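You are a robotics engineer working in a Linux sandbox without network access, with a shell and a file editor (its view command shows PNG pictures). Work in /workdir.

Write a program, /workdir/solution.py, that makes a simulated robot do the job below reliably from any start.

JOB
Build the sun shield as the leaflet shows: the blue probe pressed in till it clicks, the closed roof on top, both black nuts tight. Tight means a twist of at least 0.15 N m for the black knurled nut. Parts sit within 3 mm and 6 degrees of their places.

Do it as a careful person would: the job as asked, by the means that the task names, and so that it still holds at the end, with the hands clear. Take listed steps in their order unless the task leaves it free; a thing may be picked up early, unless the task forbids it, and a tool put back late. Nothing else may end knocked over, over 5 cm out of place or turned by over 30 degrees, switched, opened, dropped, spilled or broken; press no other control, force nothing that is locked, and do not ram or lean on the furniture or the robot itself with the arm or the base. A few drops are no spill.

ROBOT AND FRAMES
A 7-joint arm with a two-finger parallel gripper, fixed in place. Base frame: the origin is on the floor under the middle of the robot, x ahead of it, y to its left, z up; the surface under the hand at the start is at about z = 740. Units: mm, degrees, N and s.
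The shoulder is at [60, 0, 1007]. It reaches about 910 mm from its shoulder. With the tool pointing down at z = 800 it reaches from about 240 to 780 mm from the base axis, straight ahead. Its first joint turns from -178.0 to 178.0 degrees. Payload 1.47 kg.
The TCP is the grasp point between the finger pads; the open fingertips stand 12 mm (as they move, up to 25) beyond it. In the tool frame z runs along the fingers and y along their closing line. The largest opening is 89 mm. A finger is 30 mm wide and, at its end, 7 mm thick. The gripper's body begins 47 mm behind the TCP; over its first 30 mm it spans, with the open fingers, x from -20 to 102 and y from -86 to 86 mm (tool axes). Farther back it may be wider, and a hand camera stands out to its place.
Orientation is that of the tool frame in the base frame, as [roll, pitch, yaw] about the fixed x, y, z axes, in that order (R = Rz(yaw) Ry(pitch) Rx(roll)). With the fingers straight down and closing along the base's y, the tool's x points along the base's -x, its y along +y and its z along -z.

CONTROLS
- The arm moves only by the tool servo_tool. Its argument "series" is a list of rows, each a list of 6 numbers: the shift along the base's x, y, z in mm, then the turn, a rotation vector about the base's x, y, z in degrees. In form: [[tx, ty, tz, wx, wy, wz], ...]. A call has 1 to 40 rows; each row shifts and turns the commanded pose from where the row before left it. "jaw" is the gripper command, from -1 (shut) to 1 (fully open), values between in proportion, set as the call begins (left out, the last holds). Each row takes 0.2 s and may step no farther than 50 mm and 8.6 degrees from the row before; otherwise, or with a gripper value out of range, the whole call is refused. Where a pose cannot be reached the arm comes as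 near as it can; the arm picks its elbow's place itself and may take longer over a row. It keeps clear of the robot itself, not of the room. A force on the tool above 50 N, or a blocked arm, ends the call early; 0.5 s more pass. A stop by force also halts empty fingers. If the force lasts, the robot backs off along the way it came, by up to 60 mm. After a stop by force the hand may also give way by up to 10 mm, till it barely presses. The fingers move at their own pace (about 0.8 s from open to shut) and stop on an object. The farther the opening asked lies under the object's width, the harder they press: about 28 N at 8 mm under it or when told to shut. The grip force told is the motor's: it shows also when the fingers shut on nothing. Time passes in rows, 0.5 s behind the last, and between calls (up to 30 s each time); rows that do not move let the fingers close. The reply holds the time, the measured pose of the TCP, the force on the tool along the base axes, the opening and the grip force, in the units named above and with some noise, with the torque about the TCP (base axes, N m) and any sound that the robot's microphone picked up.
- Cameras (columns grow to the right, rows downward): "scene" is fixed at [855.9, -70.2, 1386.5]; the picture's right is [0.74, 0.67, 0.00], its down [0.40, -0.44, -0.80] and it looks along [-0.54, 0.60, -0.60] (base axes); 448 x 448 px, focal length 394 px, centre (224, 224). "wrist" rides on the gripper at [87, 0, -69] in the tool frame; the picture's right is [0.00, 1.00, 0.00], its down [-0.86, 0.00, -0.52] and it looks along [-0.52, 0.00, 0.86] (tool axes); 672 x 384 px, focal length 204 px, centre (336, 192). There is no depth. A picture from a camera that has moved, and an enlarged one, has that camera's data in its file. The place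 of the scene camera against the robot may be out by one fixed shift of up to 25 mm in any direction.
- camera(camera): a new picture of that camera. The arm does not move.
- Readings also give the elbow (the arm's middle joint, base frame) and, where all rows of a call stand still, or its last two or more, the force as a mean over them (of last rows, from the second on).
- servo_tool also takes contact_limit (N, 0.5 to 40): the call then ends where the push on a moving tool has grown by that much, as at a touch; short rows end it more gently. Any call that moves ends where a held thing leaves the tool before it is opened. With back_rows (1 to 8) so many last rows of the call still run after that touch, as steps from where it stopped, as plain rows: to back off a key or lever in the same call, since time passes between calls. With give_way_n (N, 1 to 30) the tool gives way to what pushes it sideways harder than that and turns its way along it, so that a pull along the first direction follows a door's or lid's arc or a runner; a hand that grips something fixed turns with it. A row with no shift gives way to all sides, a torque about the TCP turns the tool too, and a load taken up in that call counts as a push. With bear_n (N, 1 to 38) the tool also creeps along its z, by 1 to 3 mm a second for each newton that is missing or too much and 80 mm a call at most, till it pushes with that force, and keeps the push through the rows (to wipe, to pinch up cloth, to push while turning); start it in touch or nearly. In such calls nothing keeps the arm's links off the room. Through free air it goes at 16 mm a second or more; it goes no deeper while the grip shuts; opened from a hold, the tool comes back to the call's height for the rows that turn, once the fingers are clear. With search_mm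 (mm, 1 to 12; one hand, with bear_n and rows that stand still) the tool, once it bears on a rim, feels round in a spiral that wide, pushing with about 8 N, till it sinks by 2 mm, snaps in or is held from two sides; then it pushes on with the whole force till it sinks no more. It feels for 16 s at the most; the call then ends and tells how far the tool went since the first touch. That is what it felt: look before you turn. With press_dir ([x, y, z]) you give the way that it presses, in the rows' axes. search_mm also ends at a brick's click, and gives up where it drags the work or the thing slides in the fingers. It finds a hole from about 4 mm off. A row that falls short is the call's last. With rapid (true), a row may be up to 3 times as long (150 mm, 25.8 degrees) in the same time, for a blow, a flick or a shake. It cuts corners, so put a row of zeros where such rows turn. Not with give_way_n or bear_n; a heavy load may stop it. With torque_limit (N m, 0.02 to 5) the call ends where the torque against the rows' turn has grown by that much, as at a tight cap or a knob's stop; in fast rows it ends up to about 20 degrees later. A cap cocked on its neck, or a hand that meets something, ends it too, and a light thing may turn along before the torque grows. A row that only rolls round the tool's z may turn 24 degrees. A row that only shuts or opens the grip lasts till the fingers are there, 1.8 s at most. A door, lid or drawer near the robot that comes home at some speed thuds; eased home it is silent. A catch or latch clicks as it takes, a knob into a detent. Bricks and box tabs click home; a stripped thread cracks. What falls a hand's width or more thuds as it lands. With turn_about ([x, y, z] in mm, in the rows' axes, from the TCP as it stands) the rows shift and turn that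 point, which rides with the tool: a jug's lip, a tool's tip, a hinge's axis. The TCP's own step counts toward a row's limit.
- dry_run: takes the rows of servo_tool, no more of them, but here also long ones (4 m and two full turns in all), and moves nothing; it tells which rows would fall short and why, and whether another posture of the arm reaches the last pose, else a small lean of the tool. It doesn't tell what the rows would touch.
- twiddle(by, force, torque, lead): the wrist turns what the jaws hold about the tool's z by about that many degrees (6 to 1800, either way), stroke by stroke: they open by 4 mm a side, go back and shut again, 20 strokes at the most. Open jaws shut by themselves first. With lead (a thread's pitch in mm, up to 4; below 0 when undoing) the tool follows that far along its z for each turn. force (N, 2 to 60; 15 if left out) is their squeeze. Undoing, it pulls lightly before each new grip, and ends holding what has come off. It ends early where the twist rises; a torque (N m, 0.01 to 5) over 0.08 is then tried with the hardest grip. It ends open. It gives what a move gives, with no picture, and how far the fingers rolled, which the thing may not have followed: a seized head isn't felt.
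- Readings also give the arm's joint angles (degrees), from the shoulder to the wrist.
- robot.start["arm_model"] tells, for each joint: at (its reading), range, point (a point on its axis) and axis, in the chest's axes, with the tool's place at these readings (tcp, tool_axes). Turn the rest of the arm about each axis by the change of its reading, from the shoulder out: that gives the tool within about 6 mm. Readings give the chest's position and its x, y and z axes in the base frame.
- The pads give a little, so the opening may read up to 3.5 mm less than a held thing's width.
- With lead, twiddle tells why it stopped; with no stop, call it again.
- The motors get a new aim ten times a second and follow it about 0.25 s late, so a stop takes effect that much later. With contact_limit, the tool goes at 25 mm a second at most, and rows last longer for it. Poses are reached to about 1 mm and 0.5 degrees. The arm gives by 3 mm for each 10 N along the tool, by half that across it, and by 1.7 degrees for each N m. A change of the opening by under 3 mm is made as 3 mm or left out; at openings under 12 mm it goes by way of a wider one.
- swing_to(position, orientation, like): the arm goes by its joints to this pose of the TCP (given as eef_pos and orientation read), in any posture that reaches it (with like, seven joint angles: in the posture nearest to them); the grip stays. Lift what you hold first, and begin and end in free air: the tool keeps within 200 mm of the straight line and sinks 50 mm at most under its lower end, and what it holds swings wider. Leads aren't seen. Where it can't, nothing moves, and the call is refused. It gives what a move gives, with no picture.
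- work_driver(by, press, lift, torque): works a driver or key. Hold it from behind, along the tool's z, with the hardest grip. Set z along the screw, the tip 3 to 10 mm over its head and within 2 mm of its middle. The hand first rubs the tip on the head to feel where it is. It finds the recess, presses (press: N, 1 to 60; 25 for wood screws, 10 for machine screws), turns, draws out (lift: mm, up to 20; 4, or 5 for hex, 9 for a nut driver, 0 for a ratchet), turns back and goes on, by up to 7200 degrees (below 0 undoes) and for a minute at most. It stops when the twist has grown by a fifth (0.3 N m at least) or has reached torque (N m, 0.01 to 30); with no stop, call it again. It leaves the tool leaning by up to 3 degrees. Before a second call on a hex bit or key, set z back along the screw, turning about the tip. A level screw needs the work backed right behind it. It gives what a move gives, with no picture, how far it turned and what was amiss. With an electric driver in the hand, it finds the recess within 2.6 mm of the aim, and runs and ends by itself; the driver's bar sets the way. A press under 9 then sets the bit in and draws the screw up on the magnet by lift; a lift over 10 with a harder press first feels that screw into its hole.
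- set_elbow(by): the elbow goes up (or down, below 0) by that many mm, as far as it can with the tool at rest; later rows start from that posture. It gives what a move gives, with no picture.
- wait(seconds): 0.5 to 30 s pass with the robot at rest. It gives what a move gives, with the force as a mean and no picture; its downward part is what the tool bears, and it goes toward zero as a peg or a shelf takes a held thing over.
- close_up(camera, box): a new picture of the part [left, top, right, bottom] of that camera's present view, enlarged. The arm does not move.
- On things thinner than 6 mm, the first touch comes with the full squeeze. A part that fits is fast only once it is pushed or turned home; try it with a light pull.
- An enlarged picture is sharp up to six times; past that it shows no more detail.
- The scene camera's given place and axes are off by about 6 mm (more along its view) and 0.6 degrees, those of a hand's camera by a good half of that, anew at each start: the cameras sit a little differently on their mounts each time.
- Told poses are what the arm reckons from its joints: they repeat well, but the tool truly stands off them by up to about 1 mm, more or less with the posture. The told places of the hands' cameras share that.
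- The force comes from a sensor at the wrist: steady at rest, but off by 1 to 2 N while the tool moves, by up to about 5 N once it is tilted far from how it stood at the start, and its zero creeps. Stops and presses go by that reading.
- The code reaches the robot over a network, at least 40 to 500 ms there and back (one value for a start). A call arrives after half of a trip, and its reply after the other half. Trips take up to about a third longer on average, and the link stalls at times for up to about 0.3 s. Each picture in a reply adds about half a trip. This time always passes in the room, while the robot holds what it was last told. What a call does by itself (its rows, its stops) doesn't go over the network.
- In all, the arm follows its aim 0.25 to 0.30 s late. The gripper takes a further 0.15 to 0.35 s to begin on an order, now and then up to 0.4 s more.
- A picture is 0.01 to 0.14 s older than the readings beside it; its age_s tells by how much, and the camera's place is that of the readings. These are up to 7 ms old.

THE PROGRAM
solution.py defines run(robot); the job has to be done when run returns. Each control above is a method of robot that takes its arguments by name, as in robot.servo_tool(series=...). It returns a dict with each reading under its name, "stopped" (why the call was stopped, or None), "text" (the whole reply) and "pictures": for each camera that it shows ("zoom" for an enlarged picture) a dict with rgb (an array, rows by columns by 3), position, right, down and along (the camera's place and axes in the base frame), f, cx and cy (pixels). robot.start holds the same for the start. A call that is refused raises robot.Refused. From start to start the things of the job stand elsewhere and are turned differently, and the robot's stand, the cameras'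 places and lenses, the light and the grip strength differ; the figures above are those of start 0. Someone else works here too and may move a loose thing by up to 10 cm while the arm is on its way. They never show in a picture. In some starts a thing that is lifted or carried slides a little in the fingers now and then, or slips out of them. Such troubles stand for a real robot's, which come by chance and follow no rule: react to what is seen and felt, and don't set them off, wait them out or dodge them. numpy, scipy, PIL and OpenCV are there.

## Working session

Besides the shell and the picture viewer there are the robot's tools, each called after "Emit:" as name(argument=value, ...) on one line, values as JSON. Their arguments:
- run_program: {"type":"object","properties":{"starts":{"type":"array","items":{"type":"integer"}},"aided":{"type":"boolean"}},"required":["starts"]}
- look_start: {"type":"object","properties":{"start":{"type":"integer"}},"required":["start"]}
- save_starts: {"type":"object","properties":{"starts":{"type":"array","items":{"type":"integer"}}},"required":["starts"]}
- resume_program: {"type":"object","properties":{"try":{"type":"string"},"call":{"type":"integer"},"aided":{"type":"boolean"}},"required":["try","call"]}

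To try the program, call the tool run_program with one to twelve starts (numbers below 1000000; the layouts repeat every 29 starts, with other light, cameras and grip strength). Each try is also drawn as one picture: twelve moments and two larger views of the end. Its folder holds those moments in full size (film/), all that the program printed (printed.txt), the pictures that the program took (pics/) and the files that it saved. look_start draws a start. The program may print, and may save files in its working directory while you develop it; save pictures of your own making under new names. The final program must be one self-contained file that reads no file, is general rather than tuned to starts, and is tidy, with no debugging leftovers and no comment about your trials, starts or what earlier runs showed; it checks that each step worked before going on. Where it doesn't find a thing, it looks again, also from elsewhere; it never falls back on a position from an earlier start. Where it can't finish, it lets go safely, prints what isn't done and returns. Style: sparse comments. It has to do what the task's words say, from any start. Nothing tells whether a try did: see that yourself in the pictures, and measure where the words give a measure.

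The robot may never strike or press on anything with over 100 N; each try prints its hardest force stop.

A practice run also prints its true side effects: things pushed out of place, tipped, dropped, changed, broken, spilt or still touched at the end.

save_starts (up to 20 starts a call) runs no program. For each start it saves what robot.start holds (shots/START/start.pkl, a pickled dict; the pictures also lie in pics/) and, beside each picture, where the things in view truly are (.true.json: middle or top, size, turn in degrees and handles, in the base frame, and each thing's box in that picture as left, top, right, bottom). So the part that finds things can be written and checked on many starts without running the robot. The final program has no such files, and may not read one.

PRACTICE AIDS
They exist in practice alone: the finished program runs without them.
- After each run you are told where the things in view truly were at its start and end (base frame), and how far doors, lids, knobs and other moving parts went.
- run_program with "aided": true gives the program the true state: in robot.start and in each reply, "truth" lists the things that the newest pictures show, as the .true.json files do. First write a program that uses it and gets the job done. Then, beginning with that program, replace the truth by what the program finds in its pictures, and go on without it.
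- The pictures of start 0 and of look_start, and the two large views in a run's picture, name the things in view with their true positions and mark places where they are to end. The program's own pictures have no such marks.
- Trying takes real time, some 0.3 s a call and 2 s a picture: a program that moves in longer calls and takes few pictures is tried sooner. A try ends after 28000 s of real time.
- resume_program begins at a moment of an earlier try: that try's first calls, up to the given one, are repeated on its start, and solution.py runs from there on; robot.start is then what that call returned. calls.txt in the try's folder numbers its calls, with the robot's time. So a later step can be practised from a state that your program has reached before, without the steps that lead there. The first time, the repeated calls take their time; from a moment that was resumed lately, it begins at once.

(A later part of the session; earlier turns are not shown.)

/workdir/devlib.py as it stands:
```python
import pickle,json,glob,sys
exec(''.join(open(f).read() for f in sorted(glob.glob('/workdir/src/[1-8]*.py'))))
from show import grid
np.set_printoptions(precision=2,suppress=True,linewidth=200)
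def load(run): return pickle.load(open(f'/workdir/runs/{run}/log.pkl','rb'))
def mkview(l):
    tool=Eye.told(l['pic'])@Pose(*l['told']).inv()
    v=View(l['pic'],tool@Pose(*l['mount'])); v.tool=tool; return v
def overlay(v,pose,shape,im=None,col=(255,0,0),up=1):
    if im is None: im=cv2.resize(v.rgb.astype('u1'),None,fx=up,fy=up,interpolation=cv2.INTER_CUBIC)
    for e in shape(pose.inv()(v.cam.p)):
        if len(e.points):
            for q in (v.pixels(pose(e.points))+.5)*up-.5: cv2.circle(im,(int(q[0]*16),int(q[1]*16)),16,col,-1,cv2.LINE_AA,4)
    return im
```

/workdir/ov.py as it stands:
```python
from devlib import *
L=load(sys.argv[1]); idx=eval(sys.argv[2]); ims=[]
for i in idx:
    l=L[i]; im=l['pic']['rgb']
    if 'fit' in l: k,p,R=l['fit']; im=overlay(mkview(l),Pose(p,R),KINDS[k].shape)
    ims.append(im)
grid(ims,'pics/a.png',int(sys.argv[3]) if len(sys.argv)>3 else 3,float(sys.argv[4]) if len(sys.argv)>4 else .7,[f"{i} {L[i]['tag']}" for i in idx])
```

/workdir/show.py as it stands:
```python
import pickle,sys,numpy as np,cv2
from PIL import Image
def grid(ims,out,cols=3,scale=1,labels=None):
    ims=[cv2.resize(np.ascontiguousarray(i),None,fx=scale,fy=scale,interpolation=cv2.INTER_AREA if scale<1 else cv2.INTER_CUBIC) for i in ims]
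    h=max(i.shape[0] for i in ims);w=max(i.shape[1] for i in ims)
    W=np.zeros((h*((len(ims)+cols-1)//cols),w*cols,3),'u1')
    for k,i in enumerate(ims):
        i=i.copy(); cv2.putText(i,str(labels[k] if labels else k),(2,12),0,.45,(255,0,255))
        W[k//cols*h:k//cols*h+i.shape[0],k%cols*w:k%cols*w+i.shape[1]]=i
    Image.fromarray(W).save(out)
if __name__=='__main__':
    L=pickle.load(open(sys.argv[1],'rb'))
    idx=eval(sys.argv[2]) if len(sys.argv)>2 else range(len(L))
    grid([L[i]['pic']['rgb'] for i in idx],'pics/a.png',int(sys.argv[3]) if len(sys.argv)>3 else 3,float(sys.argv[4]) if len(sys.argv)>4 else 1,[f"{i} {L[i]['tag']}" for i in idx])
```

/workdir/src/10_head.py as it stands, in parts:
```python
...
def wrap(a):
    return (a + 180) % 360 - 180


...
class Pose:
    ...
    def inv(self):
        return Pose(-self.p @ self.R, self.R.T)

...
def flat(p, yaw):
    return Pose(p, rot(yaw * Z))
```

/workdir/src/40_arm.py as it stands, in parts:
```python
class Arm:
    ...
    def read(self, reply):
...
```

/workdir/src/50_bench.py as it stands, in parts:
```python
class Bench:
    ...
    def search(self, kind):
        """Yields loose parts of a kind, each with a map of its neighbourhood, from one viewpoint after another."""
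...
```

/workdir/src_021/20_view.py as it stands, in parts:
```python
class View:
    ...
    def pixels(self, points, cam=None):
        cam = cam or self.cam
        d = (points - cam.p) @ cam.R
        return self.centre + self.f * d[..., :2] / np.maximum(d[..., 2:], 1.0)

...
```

```bash
cd /workdir && cat > stand_hist.py <<'EOF'
from devlib import *
for run in sys.argv[1:]:
    last=None; out=[]
    for l in load(run):
        s=[x for x in (l['truth'] or []) if 'stand' in x['name']]
        if s:
            c=(s[0]['centre'][:2],s[0]['yaw'])
            if last is None or abs(c[1]-last[1])>1 or np.abs(np.subtract(c[0],last[0])).max()>1: out.append(f"{l['tag']} {c}"); last=c
    print(run,' | '.join(out))
EOF
python3 stand_hist.py 026_start62 026_start69 026_start64 026_start60; grep -n "stroke \|twidd" runs/026_start62/trace.txt | cut -c1-60,100-330 | sed -E 's/\[ *-?[0-9]+( +-?[0-9]+){6}\]//' | awk 'NR>5'
```

```text
026_start62 2 find_stand ([383.0, 494.0], -45.0) | 402 see_nut ([382.0, 494.0], -49.0) | 531 view_stand ([379.0, 495.0], -52.0) | 586 view_stand ([376.0, 495.0], -55.0)
026_start69 4 calibrate ([419.0, 387.0], -45.0) | 447 see_nut ([416.0, 388.0], -49.0) | 474 view_stand ([414.0, 389.0], -53.0)
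026_start64 2 find_stand ([489.0, 317.0], -45.0) | 326 view_stand ([490.0, 319.0], -48.0) | 512 see_nut ([489.0, 318.0], -52.0)
026_start60 2 find_stand ([313.0, 423.0], -45.0) | 427 view_stand ([310.0, 423.0], -48.0) | 472 view_stand ([309.0, 423.0], -50.0)
461:358 704.0 twidd screw<fasten<attempt {'by': 360, 'torque7.0] [180.0, 0.0, -134.6] F [0.13, 0.19, -0.51] [-0.03, 0.04, 0.01] w 35.2 0.1  ['fingers rolled: 360.0', 'strokes: 3']
467:363 724.5 twidd screw<fasten<attempt {'by': 360, 'torque8.7] [-180.0, -0.2, 32.1] F [0.22, 0.25, -0.45] [-0.05, 0.03, 0.02] w 35.2 0.0  ['fingers rolled: 2.0', 'strokes: 2', 'stopped: the twist at the wrist rose to the torque asked for']
476:738.6 stroke 47.400000000000006 [ 1.95 -0.55 -1.39] stopmount asked; the commanded pose is now the measured one
483:749.1 stroke 15.199999999999989 [ 1.05 -0.45 -0.19] stopount asked; the commanded pose is now the measured one
489:759.5 stroke 49.39999999999998 [ 1.45 -1.35 -4.19] stoppount asked; the commanded pose is now the measured one
498:773.6 stroke 47.69999999999999 [ 0.65 -1.55 -4.29] stoppount asked; the commanded pose is now the measured one
505:786.1 stroke 48.19999999999999 [ 1.05 -2.35 -4.69] stoppount asked; the commanded pose is now the measured one
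510:400 804.0 twidd screw<fasten<attempt {'by': 360, 'torque8.2] [-179.8, 0.0, 43.9] F [0.21, 0.26, -0.58] [-0.03, 0.06, 0.01] w 38.1 0.0  ['fingers rolled: 1.0', 'strokes: 2', 'stopped: the twist at the wrist rose to the torque asked for']
519:814.0 stroke 25.80000000000001 [ 2.84 -0.45 -1.85] stoppount asked; the commanded pose is now the measured one
526:821.5 stroke 2.0 [ 0.94 -1.15 -0.05] stopped in row 3: t commanded pose is now the measured one
609:476 938.3 twidd screw<fasten<attempt {'by': 360, 'torque0.3] [179.7, 0.0, 41.5] F [-0.03, 0.17, -0.31] [-0.05, 0.01, 0.01] w 37.8 0.0  ['fingers rolled: 360.0', 'strokes: 4']
614:480 969.8 twidd screw<fasten<attempt {'by': 360, 'torque0.6] [179.6, -0.4, 41.0] F [0.14, 0.29, -0.24] [-0.04, 0.02, 0.01] w 37.8 0.0  ['fingers rolled: 360.0', 'strokes: 4']
619:484 1001.5 twidd screw<fasten<attempt {'by': 360, 'torqu91.1] [179.7, 0.4, 41.2] F [0.15, 0.26, -0.36] [-0.04, 0.0, 0.01] w 37.8 0.1  ['fingers rolled: 360.0', 'strokes: 4']
627:491 1035.9 twidd screw<fasten<attempt {'by': 360, 'torqu89.6] [-179.6, -0.1, 41.5] F [0.09, 0.1, -0.4] [-0.01, 0.01, 0.0] w 37.8 0.1  ['fingers rolled: 360.0', 'strokes: 4']
633:496 1068.6 twidd screw<fasten<attempt {'by': 360, 'torqu88.4] [179.9, 0.4, 40.8] F [-0.05, 0.29, -0.43] [-0.05, 0.01, 0.01] w 37.8 0.1  ['fingers rolled: 360.0', 'strokes: 4']
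638:500 1100.3 twidd screw<fasten<attempt {'by': 360, 'torqu87.6] [179.8, -0.1, 41.2] F [-0.08, 0.38, -0.29] [-0.07, 0.0, 0.01] w 37.8 0.1  ['fingers rolled: 360.0', 'strokes: 4']
644:505 1117.8 twidd screw<fasten<attempt {'by': 360, 'torqu87.2] [179.7, -0.2, 67.6] F [0.11, 0.34, -0.17] [-0.06, 0.0, 0.01] w 35.5 0.0  ['fingers rolled: 27.0', 'strokes: 2', 'stopped: the twist at the wrist rose to the torque asked for']
653:1132.1 stroke 60.30000000000001 [-0.18  0.51 -3.46] None
662:1144.2 stroke 11.0 [-0.28  0.61 -0.36] stopped in row 5:he commanded pose is now the measured one
671:1153.9 stroke 5.300000000000011 [-0.88  0.61 -0.06] stopount asked; the commanded pose is now the measured one
693:543 1184.2 twidd screw<fasten<<lambda> {'by': 360, 'torq887.8] [-179.9, -0.2, 37.1] F [-0.07, 0.59, -0.3] [-0.08, -0.04, 0.01] w 38.1 0.1  ['fingers rolled: 1.0', 'strokes: 2', 'stopped: the twist at the wrist rose to the torque asked for']
702:1193.6 stroke 21.80000000000001 [ 2.21 -0.25 -1.53] stopount asked; the commanded pose is now the measured one
709:1201.0 stroke 2.0999999999999943 [ 0.41 -0.65  0.77] stomount asked; the commanded pose is now the measured one
731:571 1230.0 twidd screw<fasten<<lambda> {'by': 360, 'torq887.8] [-179.9, 0.1, 37.9] F [-0.22, 0.36, -0.17] [-0.05, -0.04, 0.0] w 38.1 0.1  ['fingers rolled: 0.0', 'strokes: 2', 'stopped: the twist at the wrist rose to the torque asked for']
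740:1240.6 stroke 31.599999999999994 [ 2.07  0.59 -2.17] stoamount asked; the commanded pose is now the measured one
746:1247.5 stroke 3.0 [ 0.47  0.39 -0.27] stopped in row 3: e commanded pose is now the measured one
```

```bash
cd /workdir && grep -n "left the tool" -B7 -A3 runs/026_start67/trace.txt | cut -c1-250; cat > part_hist.py <<'EOF'
from devlib import *
run,key,lo,hi=sys.argv[1],sys.argv[2],int(sys.argv[3]),int(sys.argv[4])
last=None
for i,l in enumerate(load(run)):
    if lo<=l['n']<=hi:
        s=sorted((x['centre'],x['yaw'],x['tilt']) for x in (l['truth'] or []) if key in x['name'])
        if s!=last: print(i,l['tag'],s)
        last=s
EOF
```

```text
134-107    pic 36 close<locate<pick
135-203.6 locate ring [528.22 474.43 741.58] [-0.33  0.08  0.  ] 0.99375
136-108 206.4 servo feel<pick<fetch {'contact_limit': 5} [524.0, 473.0, 763.9] [-179.9, 0.0, 29.5] F [0.0, 0.4, 0.1] [-0.06, 0.0, 0.0] w 64.8 0.1 [45 52  0 74  0 54 16] 
137-109    pic 37 close<locate<pick
138-206.4 locate ring [528.12 474.37 741.58] [-0.1  -0.05  0.  ] 0.925
139-110 209.4 servo hold_still<jaws<pick {'jaw': -1.0} [524.0, 472.9, 764.3] [-179.8, 0.0, 29.5] F [-0.01, 0.33, 0.5] [-0.05, 0.0, 0.0] w 56.0 27.9 [45 52  0 74  0 54 16] 
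140-111 211.1 servo go<move<pick  [523.8, 472.7, 788.7] [-179.9, 0.0, 29.5] F [0.1, 0.4, 0.0] [-0.08, 0.02, 0.01] w 56.0 27.4 [45 50  0 74  0 57 16] 
141:112 214.0 servo go<rise<travel  [523.5, 472.8, 944.9] [179.8, 0.0, 29.5] F [-0.2, 0.3, 0.4] [-0.05, -0.03, 0.0] w 0.0 12.8 [45 42  1 60 -1 78 16] ['heard: thud', 'stopped in row 7: the held thing left the tool; the commanded pose is now the measu
142-113 216.0 servo hold_still<jaws<release {'jaw': 0.46} [523.5, 472.8, 944.9] [179.8, 0.0, 29.5] F [0.0, 0.06, 0.61] [0.0, 0.0, 0.0] w 65.2 0.0 [45 42  1 60 -1 78 16] ['heard: thud']
143-114 219.2 swing swing<travel<view_stand  [439.5, 438.3, 967.7] [-179.9, -3.8, 134.8] F [-0.1, 0.0, 0.1] [-0.01, -0.03, 0.0] w 65.2 0.0 [ 44  21   4  89   3  69 -88] 
144-115    pic 38 close<view_stand<track_stand
--
215-315.1 locate ring [192.47 586.04 741.58] [ 0.02 -0.08  0.  ] 0.98125
216-167 317.9 servo feel<pick<fetch {'contact_limit': 5} [190.5, 582.1, 764.2] [-180.0, -0.2, 62.1] F [0.3, -0.2, 0.1] [0.02, 0.03, 0.0] w 64.8 0.0 [75 39  3 97 -2 44 17] 
217-168    pic 55 close<locate<pick
218-317.9 locate ring [192.46 586.07 741.58] [-0.01  0.03  0.  ] 0.9625
219-169 320.9 servo hold_still<jaws<pick {'jaw': -1.0} [190.5, 582.0, 764.3] [-180.0, -0.2, 62.1] F [0.36, -0.38, 0.15] [0.04, 0.02, 0.01] w 56.0 27.5 [75 39  3 97 -2 44 17] 
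220-170 322.6 servo go<move<pick  [190.4, 582.0, 788.8] [-180.0, -0.2, 62.1] F [0.3, 0.1, -0.6] [-0.03, 0.04, 0.0] w 56.0 27.6 [75 36  3 97 -2 47 17] 
221-171 325.2 servo go<rise<travel  [190.3, 582.1, 945.8] [-180.0, -0.2, 62.1] F [0.1, -0.1, 0.2] [0.0, 0.01, 0.0] w 56.0 27.6 [76 25  2 87 -1 68 16] 
222:172 327.7 servo go<<genexpr><glide  [264.7, 547.2, 945.5] [179.9, -0.4, 89.8] F [0.5, -0.3, 0.3] [0.03, 0.05, 0.0] w 14.0 2.8 [ 66  23   4  91  -2  66 -19] ['heard: thud', 'stopped in row 8: the held thing left the tool; the commanded pose is now
223-173 329.6 servo hold_still<jaws<release {'jaw': 0.46} [264.9, 547.2, 945.5] [179.9, -0.3, 89.8] F [0.42, -0.11, 0.19] [0.02, 0.04, 0.0] w 65.2 0.0 [ 66  23   4  91  -2  66 -19] 
224-174 332.1 swing swing<travel<view_stand  [439.0, 437.6, 968.6] [-180.0, -4.3, 134.4] F [0.1, -0.1, 0.0] [-0.02, -0.01, 0.0] w 65.2 0.0 [ 45  21   3  90   3  69 -88] 
225-175    pic 56 close<view_stand<track_stand
--
246-188    pic 62 close<locate<pick
247-356.2 locate ring [249.97 558.51 741.58] [-0.06 -0.03  0.  ] 0.9875
248-189 359.1 servo feel<pick<fetch {'contact_limit': 5} [250.4, 553.7, 764.4] [-180.0, -0.2, 84.1] F [0.3, 0.4, 0.0] [-0.09, 0.03, 0.0] w 65.2 0.0 [ 70  37   2 100  -1  43 -12] 
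249-190    pic 63 close<locate<pick
250-359.1 locate ring [250.03 558.57 741.58] [0.06 0.07 0.  ] 0.98125
251-191 362.0 servo hold_still<jaws<pick {'jaw': -1.0} [250.4, 554.4, 764.9] [179.9, -0.2, 84.1] F [0.29, 0.07, 0.93] [0.04, 0.01, -0.01] w 56.0 27.6 [ 70  37   2 100  -1  43 -12] 
252-192 363.8 servo go<move<pick  [250.1, 553.7, 789.3] [179.9, 0.0, 84.1] F [0.1, 0.1, -0.3] [-0.04, 0.0, 0.0] w 56.0 28.0 [ 70  34   2 100  -2  46 -12] 
253:193 365.6 servo go<rise<travel  [250.2, 553.6, 865.5] [179.8, -0.2, 84.1] F [0.4, -0.1, -0.3] [-0.01, 0.04, 0.01] w 0.0 1.6 [ 71  28   0  97   0  55 -13] ['stopped in row 4: the held thing left the tool; the commanded pose is now the measured one
254-194 367.6 servo hold_still<jaws<release {'jaw': 0.46} [249.9, 553.6, 865.1] [179.8, -0.2, 84.2] F [0.32, 0.17, -0.24] [-0.08, 0.04, 0.01] w 65.2 0.0 [ 71  28   0  97   0  55 -13] 
255-195 369.3 servo go<rise<travel  [249.9, 552.8, 946.6] [179.8, -0.2, 84.2] F [0.6, 0.7, 0.0] [-0.12, 0.07, 0.0] w 65.2 0.0 [ 70  23   1  90  -1  67 -13] 
256-196 372.0 swing swing<travel<view_stand  [439.5, 437.5, 968.2] [-179.7, -4.0, 134.5] F [-0.1, 0.0, -0.4] [-0.02, -0.02, 0.01] w 65.2 0.2 [ 44  21   4  89   3  70 -87] 
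```

```bash
cd /workdir && python3 part_hist.py 026_start67 louvre 100 250; echo; python3 part_hist.py 026_start66 nut 250 600; grep -n "enter\|sink\|held\|check\| nut \|track\|top" runs/026_start66/trace.txt | grep -v "servo\|pic\|swing" | tail -48 | cut -c1-170
```

```text
33 100 locate [([193.0, 586.0, 749.0], 62.0, 0), ([348.0, 640.0, 749.0], 42.0, 0), ([529.0, 475.0, 749.0], 29.0, 0)]
38 115 view_stand [([193.0, 586.0, 749.0], 62.0, 0), ([348.0, 640.0, 749.0], 42.0, 0), ([442.0, -79.0, 9.0], 171.0, 0)]
46 138 check_stand [([193.0, 586.0, 749.0], 62.0, 0), ([383.0, 494.0, 897.0], 135.0, 0), ([442.0, -79.0, 9.0], 171.0, 0)]
48 153 view_stand [([193.0, 586.0, 749.0], 62.0, 0), ([384.0, 493.0, 795.0], 135.0, 0), ([442.0, -79.0, 9.0], 171.0, 0)]
56 175 view_stand [([250.0, 559.0, 749.0], 84.0, 0), ([384.0, 493.0, 795.0], 135.0, 0), ([442.0, -79.0, 9.0], 171.0, 0)]
64 197 view_stand [([251.0, 560.0, 749.0], 84.0, 0), ([384.0, 493.0, 795.0], 135.0, 0), ([442.0, -79.0, 9.0], 171.0, 0)]
72 218 check_stand [([382.0, 492.0, 897.0], 135.0, 0), ([384.0, 493.0, 795.0], 135.0, 0), ([442.0, -79.0, 9.0], 171.0, 0)]
74 235 view_stand [([384.0, 493.0, 795.0], 135.0, 0), ([384.0, 493.0, 813.0], 135.0, 0), ([442.0, -79.0, 9.0], 171.0, 0)]

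74 252 search [([552.0, 633.0, 747.0], -87.0, 0), ([561.0, 302.0, 747.0], 7.0, 0)]
90 310 check_stand [([475.0, 475.0, 895.0], -101.0, 0), ([561.0, 302.0, 747.0], 7.0, 0)]
92 325 view_stand [([479.0, 480.0, 866.0], -15.0, 90), ([561.0, 302.0, 747.0], 7.0, 0)]
103 352 check_stand [([474.0, 470.0, 895.0], -10.0, 1), ([479.0, 480.0, 866.0], -15.0, 90)]
104 354 measure [([474.0, 471.0, 895.0], -10.0, 1), ([479.0, 480.0, 866.0], -15.0, 90)]
105 361 measure [([475.0, 472.0, 880.0], -3.0, 10), ([480.0, 482.0, 865.0], -10.0, 93)]
106 369 measure [([475.0, 472.0, 881.0], -2.0, 3), ([481.0, 482.0, 865.0], -12.0, 90)]
107 374 measure [([476.0, 472.0, 881.0], -2.0, 3), ([482.0, 482.0, 865.0], -11.0, 92)]
108 380 measure [([474.0, 471.0, 881.0], -2.0, 3), ([482.0, 481.0, 866.0], -12.0, 90)]
109 385 measure [([476.0, 471.0, 881.0], -2.0, 3), ([482.0, 481.0, 865.0], -12.0, 90)]
110 393 measure [([474.0, 473.0, 883.0], -2.0, 3), ([481.0, 482.0, 866.0], -11.0, 91)]
111 399 measure [([474.0, 472.0, 882.0], -1.0, 3), ([481.0, 482.0, 866.0], -12.0, 90)]
112 406 measure [([475.0, 472.0, 883.0], -4.0, 3), ([481.0, 482.0, 866.0], -12.0, 90)]
113 412 measure [([478.0, 471.0, 883.0], -3.0, 3), ([482.0, 483.0, 865.0], -12.0, 90)]
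114 419 measure [([474.0, 470.0, 883.0], -3.0, 3), ([480.0, 483.0, 866.0], -19.0, 85)]
115 426 measure [([474.0, 469.0, 883.0], -2.0, 3), ([480.0, 482.0, 866.0], -21.0, 84)]
116 441 view_stand [([482.0, 483.0, 866.0], -12.0, 90), ([565.0, 356.0, 747.0], -1.0, 0)]
125 464 check_stand [([473.0, 471.0, 895.0], 12.0, 0), ([482.0, 483.0, 866.0], -12.0, 90)]
127 475 measure [([475.0, 472.0, 883.0], 12.0, 0), ([481.0, 482.0, 866.0], -12.0, 90)]
128 481 measure [([476.0, 472.0, 884.0], 12.0, 0), ([481.0, 483.0, 866.0], -12.0, 90)]
129 487 measure [([476.0, 473.0, 884.0], 12.0, 0), ([481.0, 483.0, 866.0], -13.0, 90)]
130 502 view_stand [([481.0, 483.0, 864.0], -50.0, 42), ([602.0, 393.0, 747.0], -2.0, 0)]
139 525 check_stand [([474.0, 470.0, 894.0], 11.0, 0), ([481.0, 483.0, 864.0], -50.0, 42)]
141 536 measure [([475.0, 472.0, 884.0], 11.0, 0), ([483.0, 483.0, 863.0], -59.0, 18)]
142 548 view_stand [([472.0, 468.0, 872.0], 5.0, 38), ([483.0, 482.0, 861.0], -61.0, 0)]
567:740.6 enter (-1.4, 1.4, 0) [ 28.19   1.98 133.6 ] [-0.98  1.88 10.7 ]
581:767.8 track [ 0.13 -0.01  0.  ] -0.061937427659330524 1.0
582:767.8    top [  0.41  -0.76 100.  ] 0.1691078686977221 0.8560606060606061
585:770.3 nut [ 29.81   0.18 117.22] [-0.02 -0.01  0.  ] 0.16
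588:772.7 track [-0.17  0.01  0.  ] -3.9537175950954406e-05 1.0
589:772.7    top [  0.37  -0.77 100.  ] 0.11296463711127558 0.8560606060606061
594:779.0 locate nut [564.75 357.44 740.54] [-0.86  0.98  0.  ] 0.88
596:779.0 grip nut 24 True 0 0.1 29.999999999999996
601:790.7 locate nut [564.91 357.35 740.54] [ 0.16 -0.1   0.  ] 1.0
604:793.6 locate nut [564.81 357.55 740.54] [-0.1  0.2  0. ] 0.96
607:796.3 locate nut [564.89 357.5  740.54] [ 0.08 -0.05  0.  ] 0.82
614:808.4 check [0.18 0.34 0.  ] 0.8378378378378378
617:810.5 held [-0.12  0.17 27.56] [-1.59 -0.08  0.54 -0.04 -0.24 -0.  ] 0.72 [-1.59 -0.08  0.54 -0.04 -0.23 -0.  ] 0.72
625:820.7 enter (0, 0, 0) [ 29.78   0.24 132.24] [0.6  0.36 2.27]
628:821.8 held [-1.71  0.09 28.11] [-0.14 -0.02  0.17 -0.01  0.21 -0.  ] 0.64 [-0.14 -0.02  0.17 -0.01  0.22 -0.  ] 0.64
633:828.2 enter (0, 0, 0) [ 30.03  -0.1  132.28] [ 0.6  -0.14  2.47]
636:829.4 held [-1.85  0.07 28.28] [-0.07  0.    0.02 -0.01 -0.1  -0.  ] 0.63 [-0.3  -0.01  0.32  0.    0.14 -0.  ] 0.64
641:836.0 enter (0, 1.1, 0) [ 29.94   1.22 132.05] [ 0.   -0.24  1.07]
644:837.1 held [-1.92  0.07 28.31] [ 0.01  0.   -0.04 -0.01 -0.08 -0.  ] 0.63 [-0.24 -0.02  0.3   0.01  0.26 -0.  ] 0.65
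650:843.6 enter (0, -1.1, 0) [ 29.49  -3.05 129.98] [-0.4  -0.94  2.37]
662:868.1 track [ 0.05 -0.03  0.  ] 0.2338061160359075 1.0
663:868.1    top [  0.28  -0.77 100.  ] 0.12338396193331391 0.8484848484848485
666:870.6 nut [ 29.74   0.51 113.64] [-0.07  0.01 -0.  ] 0.25
669:873.1 track [ 0.02 -0.03  0.  ] 9.493192013110274e-05 1.0
670:873.1    top [  0.25  -0.77 100.  ] 0.07185132411007089 0.8106060606060606
675:879.9 locate nut [601.27 394.12 740.54] [-0.35  0.76  0.  ] 1.0
677:879.9 grip nut 24 True 0 0.1 29.999999999999996
682:891.5 locate nut [601.61 394.09 740.54] [ 0.34 -0.03  0.  ] 0.98
685:894.6 locate nut [601.44 394.31 740.54] [-0.17  0.21  0.  ] 0.97
688:897.3 locate nut [601.59 394.28 740.54] [ 0.15 -0.02  0.  ] 0.78
695:909.2 check [-0.03  0.37  0.  ] 0.8378378378378378
698:911.3 held [ 0.27 -0.28 27.37] [-1.98  0.34  0.76  0.06  0.05  0.  ] 0.68 [-1.97  0.34  0.75  0.06  0.07  0.  ] 0.68
706:921.5 enter (0, 0, 0) [ 29.85   0.25 131.14] [-0.09  0.04  0.54]
709:922.6 held [-1.7   0.06 28.12] [-0.15  0.02  0.1  -0.01 -0.02 -0.  ] 0.6 [-0.46 -0.01  0.51  0.01  0.35 -0.  ] 0.62
716:933.1 enter (0, 0, 0) [ 30.09  -0.39 127.14] [-0.19 -0.26  1.04]
719:936.3 sink [ 30.09  -0.39 127.24] [-0.23 -0.24  0.46]
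724:941.1 track [0.15 0.05 0.  ] -0.273431549813381 1.0
725:941.1    top [  0.31  -0.73 100.  ] 0.11573971586557263 0.6515151515151515
728:943.6 nut [ 30.17   0.24 124.59] [ 0.03  0.03 -0.  ] 0.3
731:946.1 track [-0.14  0.22  0.  ] -0.0003891941618689998 1.0
732:946.1    top [  0.29  -0.81 100.  ] 0.158126163786676 0.6363636363636364
735:948.6 nut [ 30.08   0.22 125.17] [ 0.02  0.01 -0.  ] 0.34
738:951.3 track [-0.19  0.25  0.  ] -0.3293718104001755 1.0
739:951.3    top [  0.32  -0.82 100.  ] 0.10800709946357756 0.6439393939393939
746:962.2 locate nut [351.11 518.11 740.54] [-0.82 -0.38  0.  ] 0.1
751:969.8 locate nut [291.64 443.52 740.54] [ 2.77 -1.52  0.  ] 0.06
756:976.2 locate nut [366.76 373.76 740.54] [0.43 2.2  0.  ] 0.06
759:978.5 locate nut [466.43 239.92 740.54] [-2.89 -2.65  0.  ] 0.01
```

```bash
cd /workdir && awk '/^301 /,/^327 /' runs/026_start66/trace.txt | cut -c1-230; python3 ov.py 026_start66 "[90,91,92,93]" 2 0.8
```

```text
301    pic 88 close<locate<pick
565.2 locate nut [551.5  634.39 740.54] [-0.38 -0.26  0.  ] 0.99
302 567.9 servo feel<pick<fetch {'contact_limit': 5} [552.0, 635.4, 770.6] [-179.9, -21.8, 60.0] F [-0.5, 0.6, 0.1] [-0.1, -0.08, -0.05] w 32.8 0.1 [50 75  4 38  0 46 -9] 
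303    pic 89 close<locate<pick
567.9 locate nut [551.53 634.47 740.54] [0.03 0.09 0.  ] 0.91
304 570.0 servo hold_still<jaws<pick {'jaw': -1.0} [552.0, 635.3, 770.5] [-179.9, -21.8, 60.0] F [-0.44, 0.59, -0.21] [-0.08, -0.09, -0.05] w 24.4 28.2 [50 75  4 38  0 46 -9] 
305 571.7 servo go<move<pick  [551.0, 635.9, 795.5] [-179.9, -21.8, 60.0] F [-0.5, 0.7, -0.7] [-0.09, -0.1, -0.06] w 24.4 27.6 [50 72  4 40  0 47 -9] 
306 573.1 servo go<rise<travel  [551.9, 635.4, 820.8] [-179.9, -21.9, 60.0] F [-0.5, 1.0, 0.2] [-0.15, -0.09, -0.05] w 24.4 28.2 [50 70  4 39  0 50 -9] 
307 575.2 servo go<rise<travel  [543.6, 625.6, 944.7] [-180.0, -22.0, 60.1] F [-1.1, 0.7, -0.1] [-0.1, -0.17, -0.09] w 24.4 27.6 [50 60  4 37 -1 61 -8] 
308 578.9 servo go<<genexpr><glide  [475.6, 475.8, 944.5] [-180.0, -22.0, 45.6] F [-0.8, 0.9, -0.5] [-0.11, -0.14, -0.07] w 24.4 27.4 [ 53  18  -4 106   0  35   4] 
309 581.1 servo feel<travel<set_nut {'contact_limit': 6} [475.1, 476.1, 918.2] [180.0, -21.9, 45.6] F [-0.3, 0.7, -0.1] [-0.11, -0.06, -0.05] w 24.4 28.1 [ 53  20  -4 107   0  31   4] 
310    pic 90 close<check_stand<set_nut
581.1 check [-0.03 -0.05  0.  ] 0.9534883720930233
311 583.4 servo hold_still<tare<enter  [475.2, 476.1, 918.7] [-180.0, -22.0, 45.6] F [-0.3, 0.74, -0.32] [-0.1, -0.06, -0.05] w 24.4 27.8 [ 53  20  -4 107   0  31   4] 
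312    pic 91 close<measure<enter
583.4 held [-12.13   0.11  27.53] [-1.57 -0.08  0.33 -0.    1.14 -0.  ] 0.63 [-1.62 -0.07  0.37  0.    1.13  0.  ] 0.63
313 585.5 servo go<move<settle  [476.2, 477.4, 904.0] [-180.0, -20.7, 45.6] F [-0.8, 1.1, -0.3] [-0.16, -0.14, -0.08] w 24.4 27.8 [ 53  22  -4 106   0  31   4] 
314 586.6 servo go<move<settle  [477.2, 476.4, 903.4] [-180.0, -20.7, 45.6] F [-0.5, 0.7, -0.1] [-0.11, -0.09, -0.06] w 24.4 28.7 [ 53  22  -4 106   0  31   3] 
315 588.4 servo press<enter<set_nut  [477.0, 476.4, 901.8] [-180.0, -20.7, 45.6] F [-0.41, 0.71, -0.13] [-0.11, -0.05, -0.04] w 24.4 27.7 [ 53  22  -4 106   0  31   3] 
316 590.1 servo press<enter<set_nut  [477.2, 476.3, 899.7] [-180.0, -20.7, 45.6] F [-0.64, 0.4, 0.18] [-0.09, -0.15, -0.06] w 24.4 27.4 [ 53  22  -4 106   0  31   3] 
317 591.9 servo press<enter<set_nut  [477.3, 476.1, 899.4] [-180.0, -20.7, 45.6] F [-1.41, -0.64, 2.48] [-0.13, -0.07, -0.05] w 24.4 27.9 [ 53  22  -4 107   0  30   3] 
318 593.6 servo press<enter<set_nut  [477.0, 475.7, 898.5] [-180.0, -20.6, 45.6] F [-2.56, -2.0, 4.86] [-0.2, -0.02, -0.05] w 24.4 28.0 [ 53  22  -4 107   0  30   3] 
319 594.7 servo go<press<enter  [477.0, 475.5, 898.1] [180.0, -20.4, 45.6] F [-3.0, -2.2, 1.7] [-0.16, -0.06, -0.06] w 24.4 28.0 [ 52  22  -4 106   0  31   3] 
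594.7 enter (0, 0, 0) [ 30.23  -0.77 126.68] [-2.7  -2.94  2.02]
320 596.2 servo feel<lower<sink {'contact_limit': 4} [477.2, 474.9, 896.6] [179.9, -20.6, 45.6] F [-2.7, -3.2, -0.9] [-0.53, 0.03, -0.1] w 23.2 27.8 [ 52  22  -4 107   0  30   3] ["stopped in row 3: the force on the tool changed b
321 597.8 servo hold_still<lower<sink  [477.6, 477.0, 899.7] [-180.0, -20.8, 45.6] F [-0.28, 1.17, 2.57] [-0.01, -0.07, -0.04] w 23.2 27.5 [ 52  22  -4 106   0  30   3] 
597.8 sink [ 29.61   0.94 128.26] [0.02 0.43 2.89]
322 599.4 servo hold_still<jaws<release {'jaw': -0.26} [477.5, 477.2, 897.5] [-180.0, -20.8, 45.6] F [-0.57, 0.58, 0.96] [-0.11, -0.08, -0.05] w 33.1 0.0 [ 52  23  -4 107   0  30   3] 
323 600.8 servo go<rise<travel  [477.4, 475.7, 946.3] [-180.0, -20.8, 45.6] F [-0.3, 0.6, -0.2] [-0.09, -0.05, -0.05] w 33.1 0.1 [ 52  19  -4 104   0  37   4] 
324 602.4 swing swing<travel<view_stand  [396.6, 441.1, 967.2] [-179.9, -4.3, 45.4] F [-0.5, 1.0, 0.3] [-0.16, -0.07, -0.02] w 33.1 0.1 [ 54  13  -2 102   0  61   7] 
325    pic 92 close<view_stand<track_stand
602.4 track [ 0.82 -0.98  0.  ] 0.4649191365545562 1.0
602.4    top [ -0.13  -0.26 100.  ] -2.5223070676992165 0.8636363636363636
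326 604.8 swing swing<travel<nut_on  [490.8, 491.6, 954.2] [180.0, 0.1, 43.7] F [0.1, 1.1, 0.6] [-0.17, 0.0, -0.01] w 33.1 0.0 [50 40 -2 63  1 78  4] 
327    pic 93 close<see_nut<nut_on
```

View /workdir/pics/a.png

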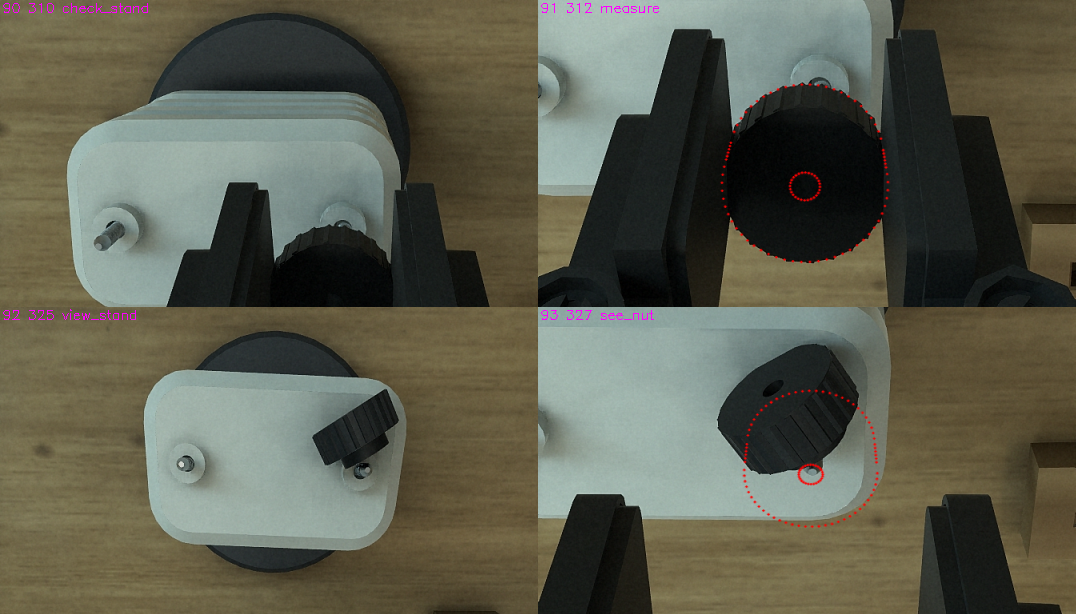

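```bash
cd /workdir && awk '/^310 /{exit} 1' runs/026_start66/trace.txt | grep " stand \[\| track \|  top \|seated\|enter (\|calibrate \[" | grep -v "servo\|pic\|swing" | tail -22| cut -c1-150; python3 - <<'EOF'
from devlib import *
L=load('026_start66')
for i in (71,72,73,90,92,103):
    print(i,L[i]['tag'],[(x['name'][-5:],x['centre'],x['yaw']) for x in L[i]['truth'] if 'stand' in x['name'] or 'roof' in x['name'] or 'nut' in x['name']], L[i]['state']['eef_pos'])
EOF
```

```text
282.3 track [-0.18 -0.24  0.  ] 0.7727515250338968 0.7295918367346939
282.3 seated? ring [-0.26  0.56  0.09] [ 0.   -0.04 -0.71] 0.91875
284.1 track [0.02 0.17 0.  ] -0.0859140810296708 1.0
284.1    top [-0.24  0.52 46.  ] -0.7526662194765947 0.9015151515151515
337.9 enter (0, 0, 0) [  0.26  -0.57 123.77] [ 0.71 -0.99 -0.36]
351.4 track [0.22 0.17 0.  ] -0.48628401062751436 0.7352941176470589
351.4    top [ 3.24  2.19 46.  ] -0.23270986490030054 0.6136363636363636
351.4 seated? ring [-0.47 -0.14  0.07] [ 0.08 -0.07 -0.03] 0.925
353.2 track [-0.04  0.09  0.  ] 0.1811341277569909 1.0
353.2    top [-0.46 -0.16 64.  ] -0.09787429294416938 0.9090909090909091
409.5 enter (0, 0, 0) [  0.53  -0.74 121.29] [-0.11 -2.02 -0.66]
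421.9 track [-0.62 -0.41  0.  ] -0.010937941145186869 0.9411764705882353
421.9    top [ 3.82  2.37 64.  ] 0.25161728283219986 0.5454545454545454
421.9 seated? ring [-0.1  -0.02  0.25] [0.12 0.01 0.2 ] 0.925
423.6 track [0.4 0.3 0. ] 0.002103813762602158 1.0
423.6    top [-0.11 -0.   82.  ] 0.20707038133434708 0.8939393939393939
525.6 enter (0, 0, 0) [  0.85  -0.51 123.55] [-0.88 -1.21  0.78]
539.4 track [-0.2 -0.1  0. ] -0.0032002437936569095 0.9333333333333333
539.4    top [-0.05  1.04 82.  ] 3.2375118253298183 0.3712121212121212
539.4 seated? roof [-0.22  0.03  0.28] [0.13 0.03 0.13] 0.803030303030303
543.1 track [0.36 0.05 0.  ] 0.26054028726707656 1.0
543.1    top [ -0.38   0.26 100.  ] 0.17399849976754922 0.9015151515151515
71 238 locate [(' roof', [541.0, 407.0, 749.0], 157.0), ('d nut', [552.0, 633.0, 747.0], -87.0), ('d nut', [561.0, 302.0, 747.0], 7.0), ('stand', [454.0, 494.0, 805.0], -45.0)] [540.8, 408.3, 808.3]
72 240 locate [(' roof', [541.0, 407.0, 749.0], 157.0), ('d nut', [552.0, 633.0, 747.0], -87.0), ('d nut', [561.0, 302.0, 747.0], 7.0), ('stand', [454.0, 494.0, 805.0], -45.0)] [540.8, 408.2, 782.5]
73 242 locate [(' roof', [541.0, 407.0, 749.0], 157.0), ('d nut', [552.0, 633.0, 747.0], -87.0), ('d nut', [561.0, 302.0, 747.0], 7.0), ('stand', [454.0, 494.0, 805.0], -45.0)] [540.9, 407.7, 763.3]
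90 310 check_stand [(' roof', [454.0, 494.0, 849.0], 136.0), ('d nut', [475.0, 475.0, 895.0], -101.0), ('d nut', [561.0, 302.0, 747.0], 7.0), ('stand', [454.0, 494.0, 805.0], -45.0)] [475.1, 476.1, 918.2]
92 325 view_stand [(' roof', [454.0, 492.0, 849.0], 133.0), ('d nut', [479.0, 480.0, 866.0], -15.0), ('d nut', [561.0, 302.0, 747.0], 7.0), ('stand', [454.0, 492.0, 805.0], -46.0)] [396.6, 441.1, 967.2]
103 352 check_stand [(' roof', [454.0, 492.0, 849.0], 133.0), ('d nut', [479.0, 480.0, 866.0], -15.0), ('d nut', [474.0, 470.0, 895.0], -10.0), ('stand', [454.0, 492.0, 805.0], -46.0)] [474.0, 471.1, 916.0]
```

```bash
cd /workdir && cat > t_nuts.py <<'EOF'
from devlib import *
import re
for run in sys.argv[1:]:
    tr=open(f'runs/{run}/trace.txt').read().splitlines(); L=load(run)
    def state(i):
        T=L[i]['truth']; s=[x for x in T if 'stand' in x['name']]
        if not s: return None
        S=flat(s[0]['centre'],s[0]['yaw']); d={int(np.sign(S.inv()(x['centre'])[0])):int(wrap(x['yaw']-S.yaw)) for x in T if 'nut' in x['name'] and x['centre'][2]>800}
        return d.get(1),d.get(-1),int(S.yaw)
    out=[]; last=None; act=False
    for l in tr:
        if 'rose to the torque' in l: out.append('T'); act=True
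        m=re.search(r' stroke (\S+)',l)
        if m: out.append('s%.0f'%float(m.group(1))); act=True
        m=re.search(r'pic (\d+) ',l)
        if m and act:
            s=state(int(m.group(1)))
            if s: out.append(str(s).replace(' ','')); act=False
    print(run,' '.join(out))
EOF
python3 t_nuts.py $(ls runs | grep ^026); for r in runs/026_*; do echo $r; grep -A40 " grip nut" $r/trace.txt | grep " held \| enter (\| sink " | grep -v "servo\|pic" | cut -c1-110 | head -8; done 2>/dev/null | cut -d' ' -f2- | sed -E 's/ +/ /g' | awk '/start/{printf "\n"} {printf "%s | ", substr($0,1,62)}' | cut -c1-420
```

```text
026_start1 T (-35,None,-45) s60 s13 s2 (-74,None,-45) T (-74,-161,-43) s60 s2 (-74,163,-45) T (-75,163,-45) s36 s2 (-82,163,-45) T (-82,169,-45) s14 s3 (-82,164,-45)
026_start34 T (158,None,-45) s44 s3 (134,None,-45) T (135,-122,-45) s48 s2 (135,-140,-43) T (133,-140,-43) s12 s3 (123,-140,-46) T (123,-141,-46) s7 (124,-142,-46)
026_start35 T (65,None,-45) s60 s11 s4 (18,None,-46) T (18,-16,-46) s30 s5 (18,-34,-46) T (18,-34,-46) s28 s3 (16,-34,-46) T (16,-38,-46) s2 (16,-39,-46)
026_start58 T (131,None,-45) s36 s3 (97,None,-45) T (98,-65,-45) s36 s8 (98,-85,-46) T (92,-86,-46) s2 (91,-85,-46) T (91,-88,-49) s4 (90,-92,-48)
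026_start60 T (-173,None,-45) s35 s6 (146,None,-45) T (147,-127,-45) s35 s8 (147,-166,-48) T (141,-167,-48) s4 (135,-167,-48) T (136,-169,-49) s4 (136,-169,-50)
026_start62 T (122,None,-45) s47 s15 s49 s48 s48 T (70,None,-49) s26 s2 (69,None,-49) T (69,148,-49) s60 s11 s5 (69,108,-52) T (69,108,-52) s22 s2 (69,108,-52) T (69,108,-52) s32 s3 (69,105,-55)
026_start63 T (-174,None,-45) s60 s21 s2 (146,None,-49) T (147,-52,-49) s28 s8 (147,-79,-49) T (145,-79,-49) s37 s2 (142,-79,-49) T (142,-83,-49) s45 s3 (141,-91,-50)
026_start64 T (60,None,-45) s60 (33,None,-48) T (34,None,-48) s16 s7 (23,None,-48) T (23,-4,-48) s27 s20 s2 (23,-47,-49) T (30,-47,-49) s25 s4 (17,-47,-49) T (17,-44,-52) s2 (17,-44,-52)
026_start66 
026_start67 
026_start68 T (167,None,-45) s46 s8 s4 (123,None,-45) T (124,-67,-43) s51 s16 s2 (124,-114,-43) T (123,-114,-43) s13 s2 (119,-114,-43) T (119,-114,-43) s25 s2 (119,-115,-43)
026_start69 T (-55,None,-45) s33 s11 s56 s3 (-101,None,-45) T (-100,-155,-45) s53 s13 s59 s44 s60 T (-100,147,-49) s41 s60 s35 s1 (-100,144,-53) T (-96,143,-52) s6 (-96,143,-52) T (-96,143,-52) s40 s2 (-96,143,-53)

runs/026_start1 | held [-0.54 0.16 27.91] [-1.77 0.1 0.44 -0.05 -0.28 -0. ] 0.72 | enter (0, 0, 0) [ 29.56 -1.06 124.64] [-0.47 -0.21 0.22] | sink [ 29.7 -1.63 121.74] [-0.43 0.54 0.34] | held [-0.38 1.04 28.01] [-1.64 -0.8 0.33 -0.23 0.03 0. ] 0.75  | enter (0, 0, 0) [-30.5 0.12 129.38] [0.63 0.49 0.24] | held [-2.02 0.24 28.34] [ 0.11 -0.04 -0.09 -0.09 0.16 0. ] 0.8 | enter (0, 0, 0) [-30.44 -0.95 128.07] [-1.87 -1
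runs/026_start34 | held [-0.19 0.13 27.65] [-0.15 -0.17 0.88 0. 0.31 0. ] 0.62 [- | enter (0, 0, 0) [ 29.87 0.52 125.92] [-0.98 0.08 0.04] | sink [ 29.65 0.21 121.22] [0.03 0.39 0.07] | held [ 0.11 0.33 27.55] [-0.29 -0.35 0.52 -0.12 -1.08 -0. ] 0. | enter (0, 0, 0) [-30.49 0.52 124.58] [-0.34 -0.09 0.09] | sink [-30.84 -0.12 121.58] [-0.1 0.34 -0.05] | 
runs/026_start35 | held [ 0.13 0.67 27.86] [-1.23 -0.64 0.64 -0.08 -0.3 -0. ] 0.9 | enter (0, 0, 0) [ 29.72 0.05 126.56] [0.23 0.55 0.3 ] | sink [ 29.34 0.9 121.36] [-0.47 0.08 0.24] | held [-0.29 -0.07 27.96] [-0.12 0.05 0.57 0.03 0.42 0. ] 0.87  | enter (0, 0, 0) [-30.1 0.61 124.94] [-0.16 1.42 -0.03] | sink [-30.7 0.27 121.34] [ 0.08 0.33 -0.13] | 
runs/026_start58 | held [-11.16 0.27 28.01] [-1.83 -0.13 1.74 0.02 5.1 0. ] 0.56  | enter (0, 0, 0) [ 29.8 -0.34 124.24] [-1.84 -0.94 1.13] | sink [ 29.73 -0.41 124.24] [-0.64 -0.53 -0.01] | held [-0.57 -0.51 27.65] [-1.34 0.49 0.53 0.1 -0.98 0. ] 0.72  | enter (0, 0, 0) [-30.12 -0.67 125.65] [-1.64 -0.09 1.16] | sink [-30.68 -0.61 121.74] [-0.21 -0.17 -0.03] | 
runs/026_start60 | held [-0.07 0.38 28.11] [-0.4 -0.26 0.51 -0.06 0.56 0. ] 0.74  | enter (0, 0, 0) [ 30.87 0.26 124.09] [ 0.99 -0.32 0.44] | sink [ 31.57 0.41 121.69] [ 0.61 -0.01 0.25] | held [-0.14 -0.51 27.41] [ 0.65 0.55 0.38 0.11 0.57 -0. ] 0.78 | enter (0, 0, 0) [-29.38 0.19 124.31] [ 0.62 -0.6 0.41] | sink [-29.07 0.12 122.01] [ 0.1 -0.03 0.56] | 
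runs/026_start62 | held [ 0.69 0.14 27.29] [-0.25 -0.01 0.49 -0.04 0.31 -0. ] 0.5 | enter (0, 0, 0) [ 30.41 -0.16 124.1 ] [ 0.1 -0.87 0.32] | sink [ 31.3 -0.21 121.71] [0.36 0.08 0.05] | held [-0.39 0.28 27.49] [ 0.18 -0.12 0.38 -0.02 0.55 0. ] 0.82 | enter (0, 0, 0) [-29.21 -0.07 125.92] [ 1.57 -0.3 0.31] | sink [-28.92 0.47 122.02] [0.14 0.05 0.03] | 
runs/026_start63 | held [ 0.23 0.98 27.59] [-0.02 -0.86 0.55 -0.2 0.13 -0. ] 0.79 | enter (0, 0, 0) [ 29.92 0.39 124.35] [-0.06 0.13 0.09] | sink [ 30.2 0.11 121.45] [0.03 0.24 0.17] | held [-1.08 0.03 26.99] [ 0.58 -0. 0.61 -0.05 -0.2 -0. ] 0.7 [ | enter (0, 0, 0) [-29.84 -0.29 126.39] [-0.2 0.17 -0.27] | sink [-30.57 -0.4 121.79] [ 0.03 -0.33 -0.08] | 
runs/026_start64 | held [ 0. 0.03 27.95] [-1.55 -0.07 1.29 0.02 0.01 -0. ] 0.94 [ | enter (0, 0, 0) [ 29.76 -1.37 121.31] [-3.47 -1.85 0.31] | sink [ 29.85 -1.46 121.11] [-0.26 -0.12 -0.06] | held [-0.39 0.27 27.25] [-1.49 -0.33 0.98 -0.11 0.01 -0. ] 0.8 | enter (0, 0, 0) [-30.14 -0.68 125.52] [-2.64 -0.56 -1.36] | sink [-30.64 -1.08 121.22] [ 0.02 -0.41 -0.12] | 
runs/026_start66 | held [-12.13 0.11 27.53] [-1.57 -0.08 0.33 -0. 1.14 -0. ] 0.63 | enter (0, 0, 0) [ 30.23 -0.77 126.68] [-2.7 -2.94 2.02] | sink [ 29.61 0.94 128.26] [0.02 0.43 2.89] | held [ 0.53 0.32 27.76] [-1.86 -0.13 0.11 -0.03 0.19 -0. ] 0.6 | enter (0, 0, 0) [ 29.07 0.59 131.58] [-0.78 0.08 5.6 ] | held [-1.33 0.18 27.87] [ 0.74 0.18 -0.13 0.05 7.51 -0. ] 0.53 | enter (0, 0, 0) [ 29.51 -0.24 131.75] [-0.68 0
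runs/026_start67 | 
runs/026_start68 | held [-0.24 -0.41 27.44] [-0.48 0.1 0.07 0.02 -0.85 0. ] 0.64  | enter (0, 0, 0) [ 29.53 -0.53 123.02] [-1.75 -2.53 1.12] | sink [ 29.88 -0.98 120.72] [-3.25 -3.93 4.72] | held [-0.05 0.29 28.14] [-1.04 -0.52 -0.13 -0.13 -0.32 -0. ] 0 | enter (0, 0, 0) [-30.51 -0.9 126.02] [-0.86 -1.75 1.39] | sink [-30.37 -1.37 121.82] [ 0.13 -0.09 0.04] | 
runs/026_start69 | held [-0.1 -0.21 27.57] [-1.25 0.19 0.7 0.04 0.04 -0. ] 0.77 [ | enter (0, 0, 0) [ 30. -0.38 124.8 ] [ 0.65 -0.43 0.22] | sink [ 29.81 -0.43 121.6 ] [ 0.08 -0.12 0.75] | held [-0.34 0.33 27.47] [-0.96 -0.29 0.05 -0.07 -1.47 -0. ] 0. | enter (0, 0, 0) [-29.97 -0.28 125.33] [-1.51 -0.07 0.26] | sink [-30.59 -0.19 122.12] [-0.1 0.27 -0.13] | 
```

```bash
cd /workdir && cat > t_cmp.py <<'EOF'
from devlib import *
ims=[];lab=[]
for run in sys.argv[1:]:
    L=load(run)
    i=[k for k,l in enumerate(L) if l.get('fit',[0])[0]=='nut' and 'measure' in l['tag']][0]
    j=max(k for k in range(i) if 'locate' in L[k]['tag'])
    v0,v1=mkview(L[j]),mkview(L[i]); _,p,R=L[i]['fit']; held=v1.tool.inv()@Pose(p,R)
    for v in (v0,v1):
        pose=v.tool@held; up=3
        g=(255*(v.rgb/255)**0.55).astype('u1'); im=cv2.resize(g,None,fx=up,fy=up,interpolation=cv2.INTER_CUBIC)
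        im=overlay(v,pose,nut_shape,im,up=up); c=(v.pixels(pose(9*Z))+.5)*up; s=int(v.f/125*19*up)
        ims.append(cv2.resize(cv2.getRectSubPix(im,(2*s,2*s),(float(c[0]),float(c[1]))),(520,520),interpolation=cv2.INTER_AREA)); lab.append(run)
grid(ims,'pics/a.png',2,1,lab)
EOF
python3 t_cmp.py 026_start1 026_start64
```

```text
(no output)
```

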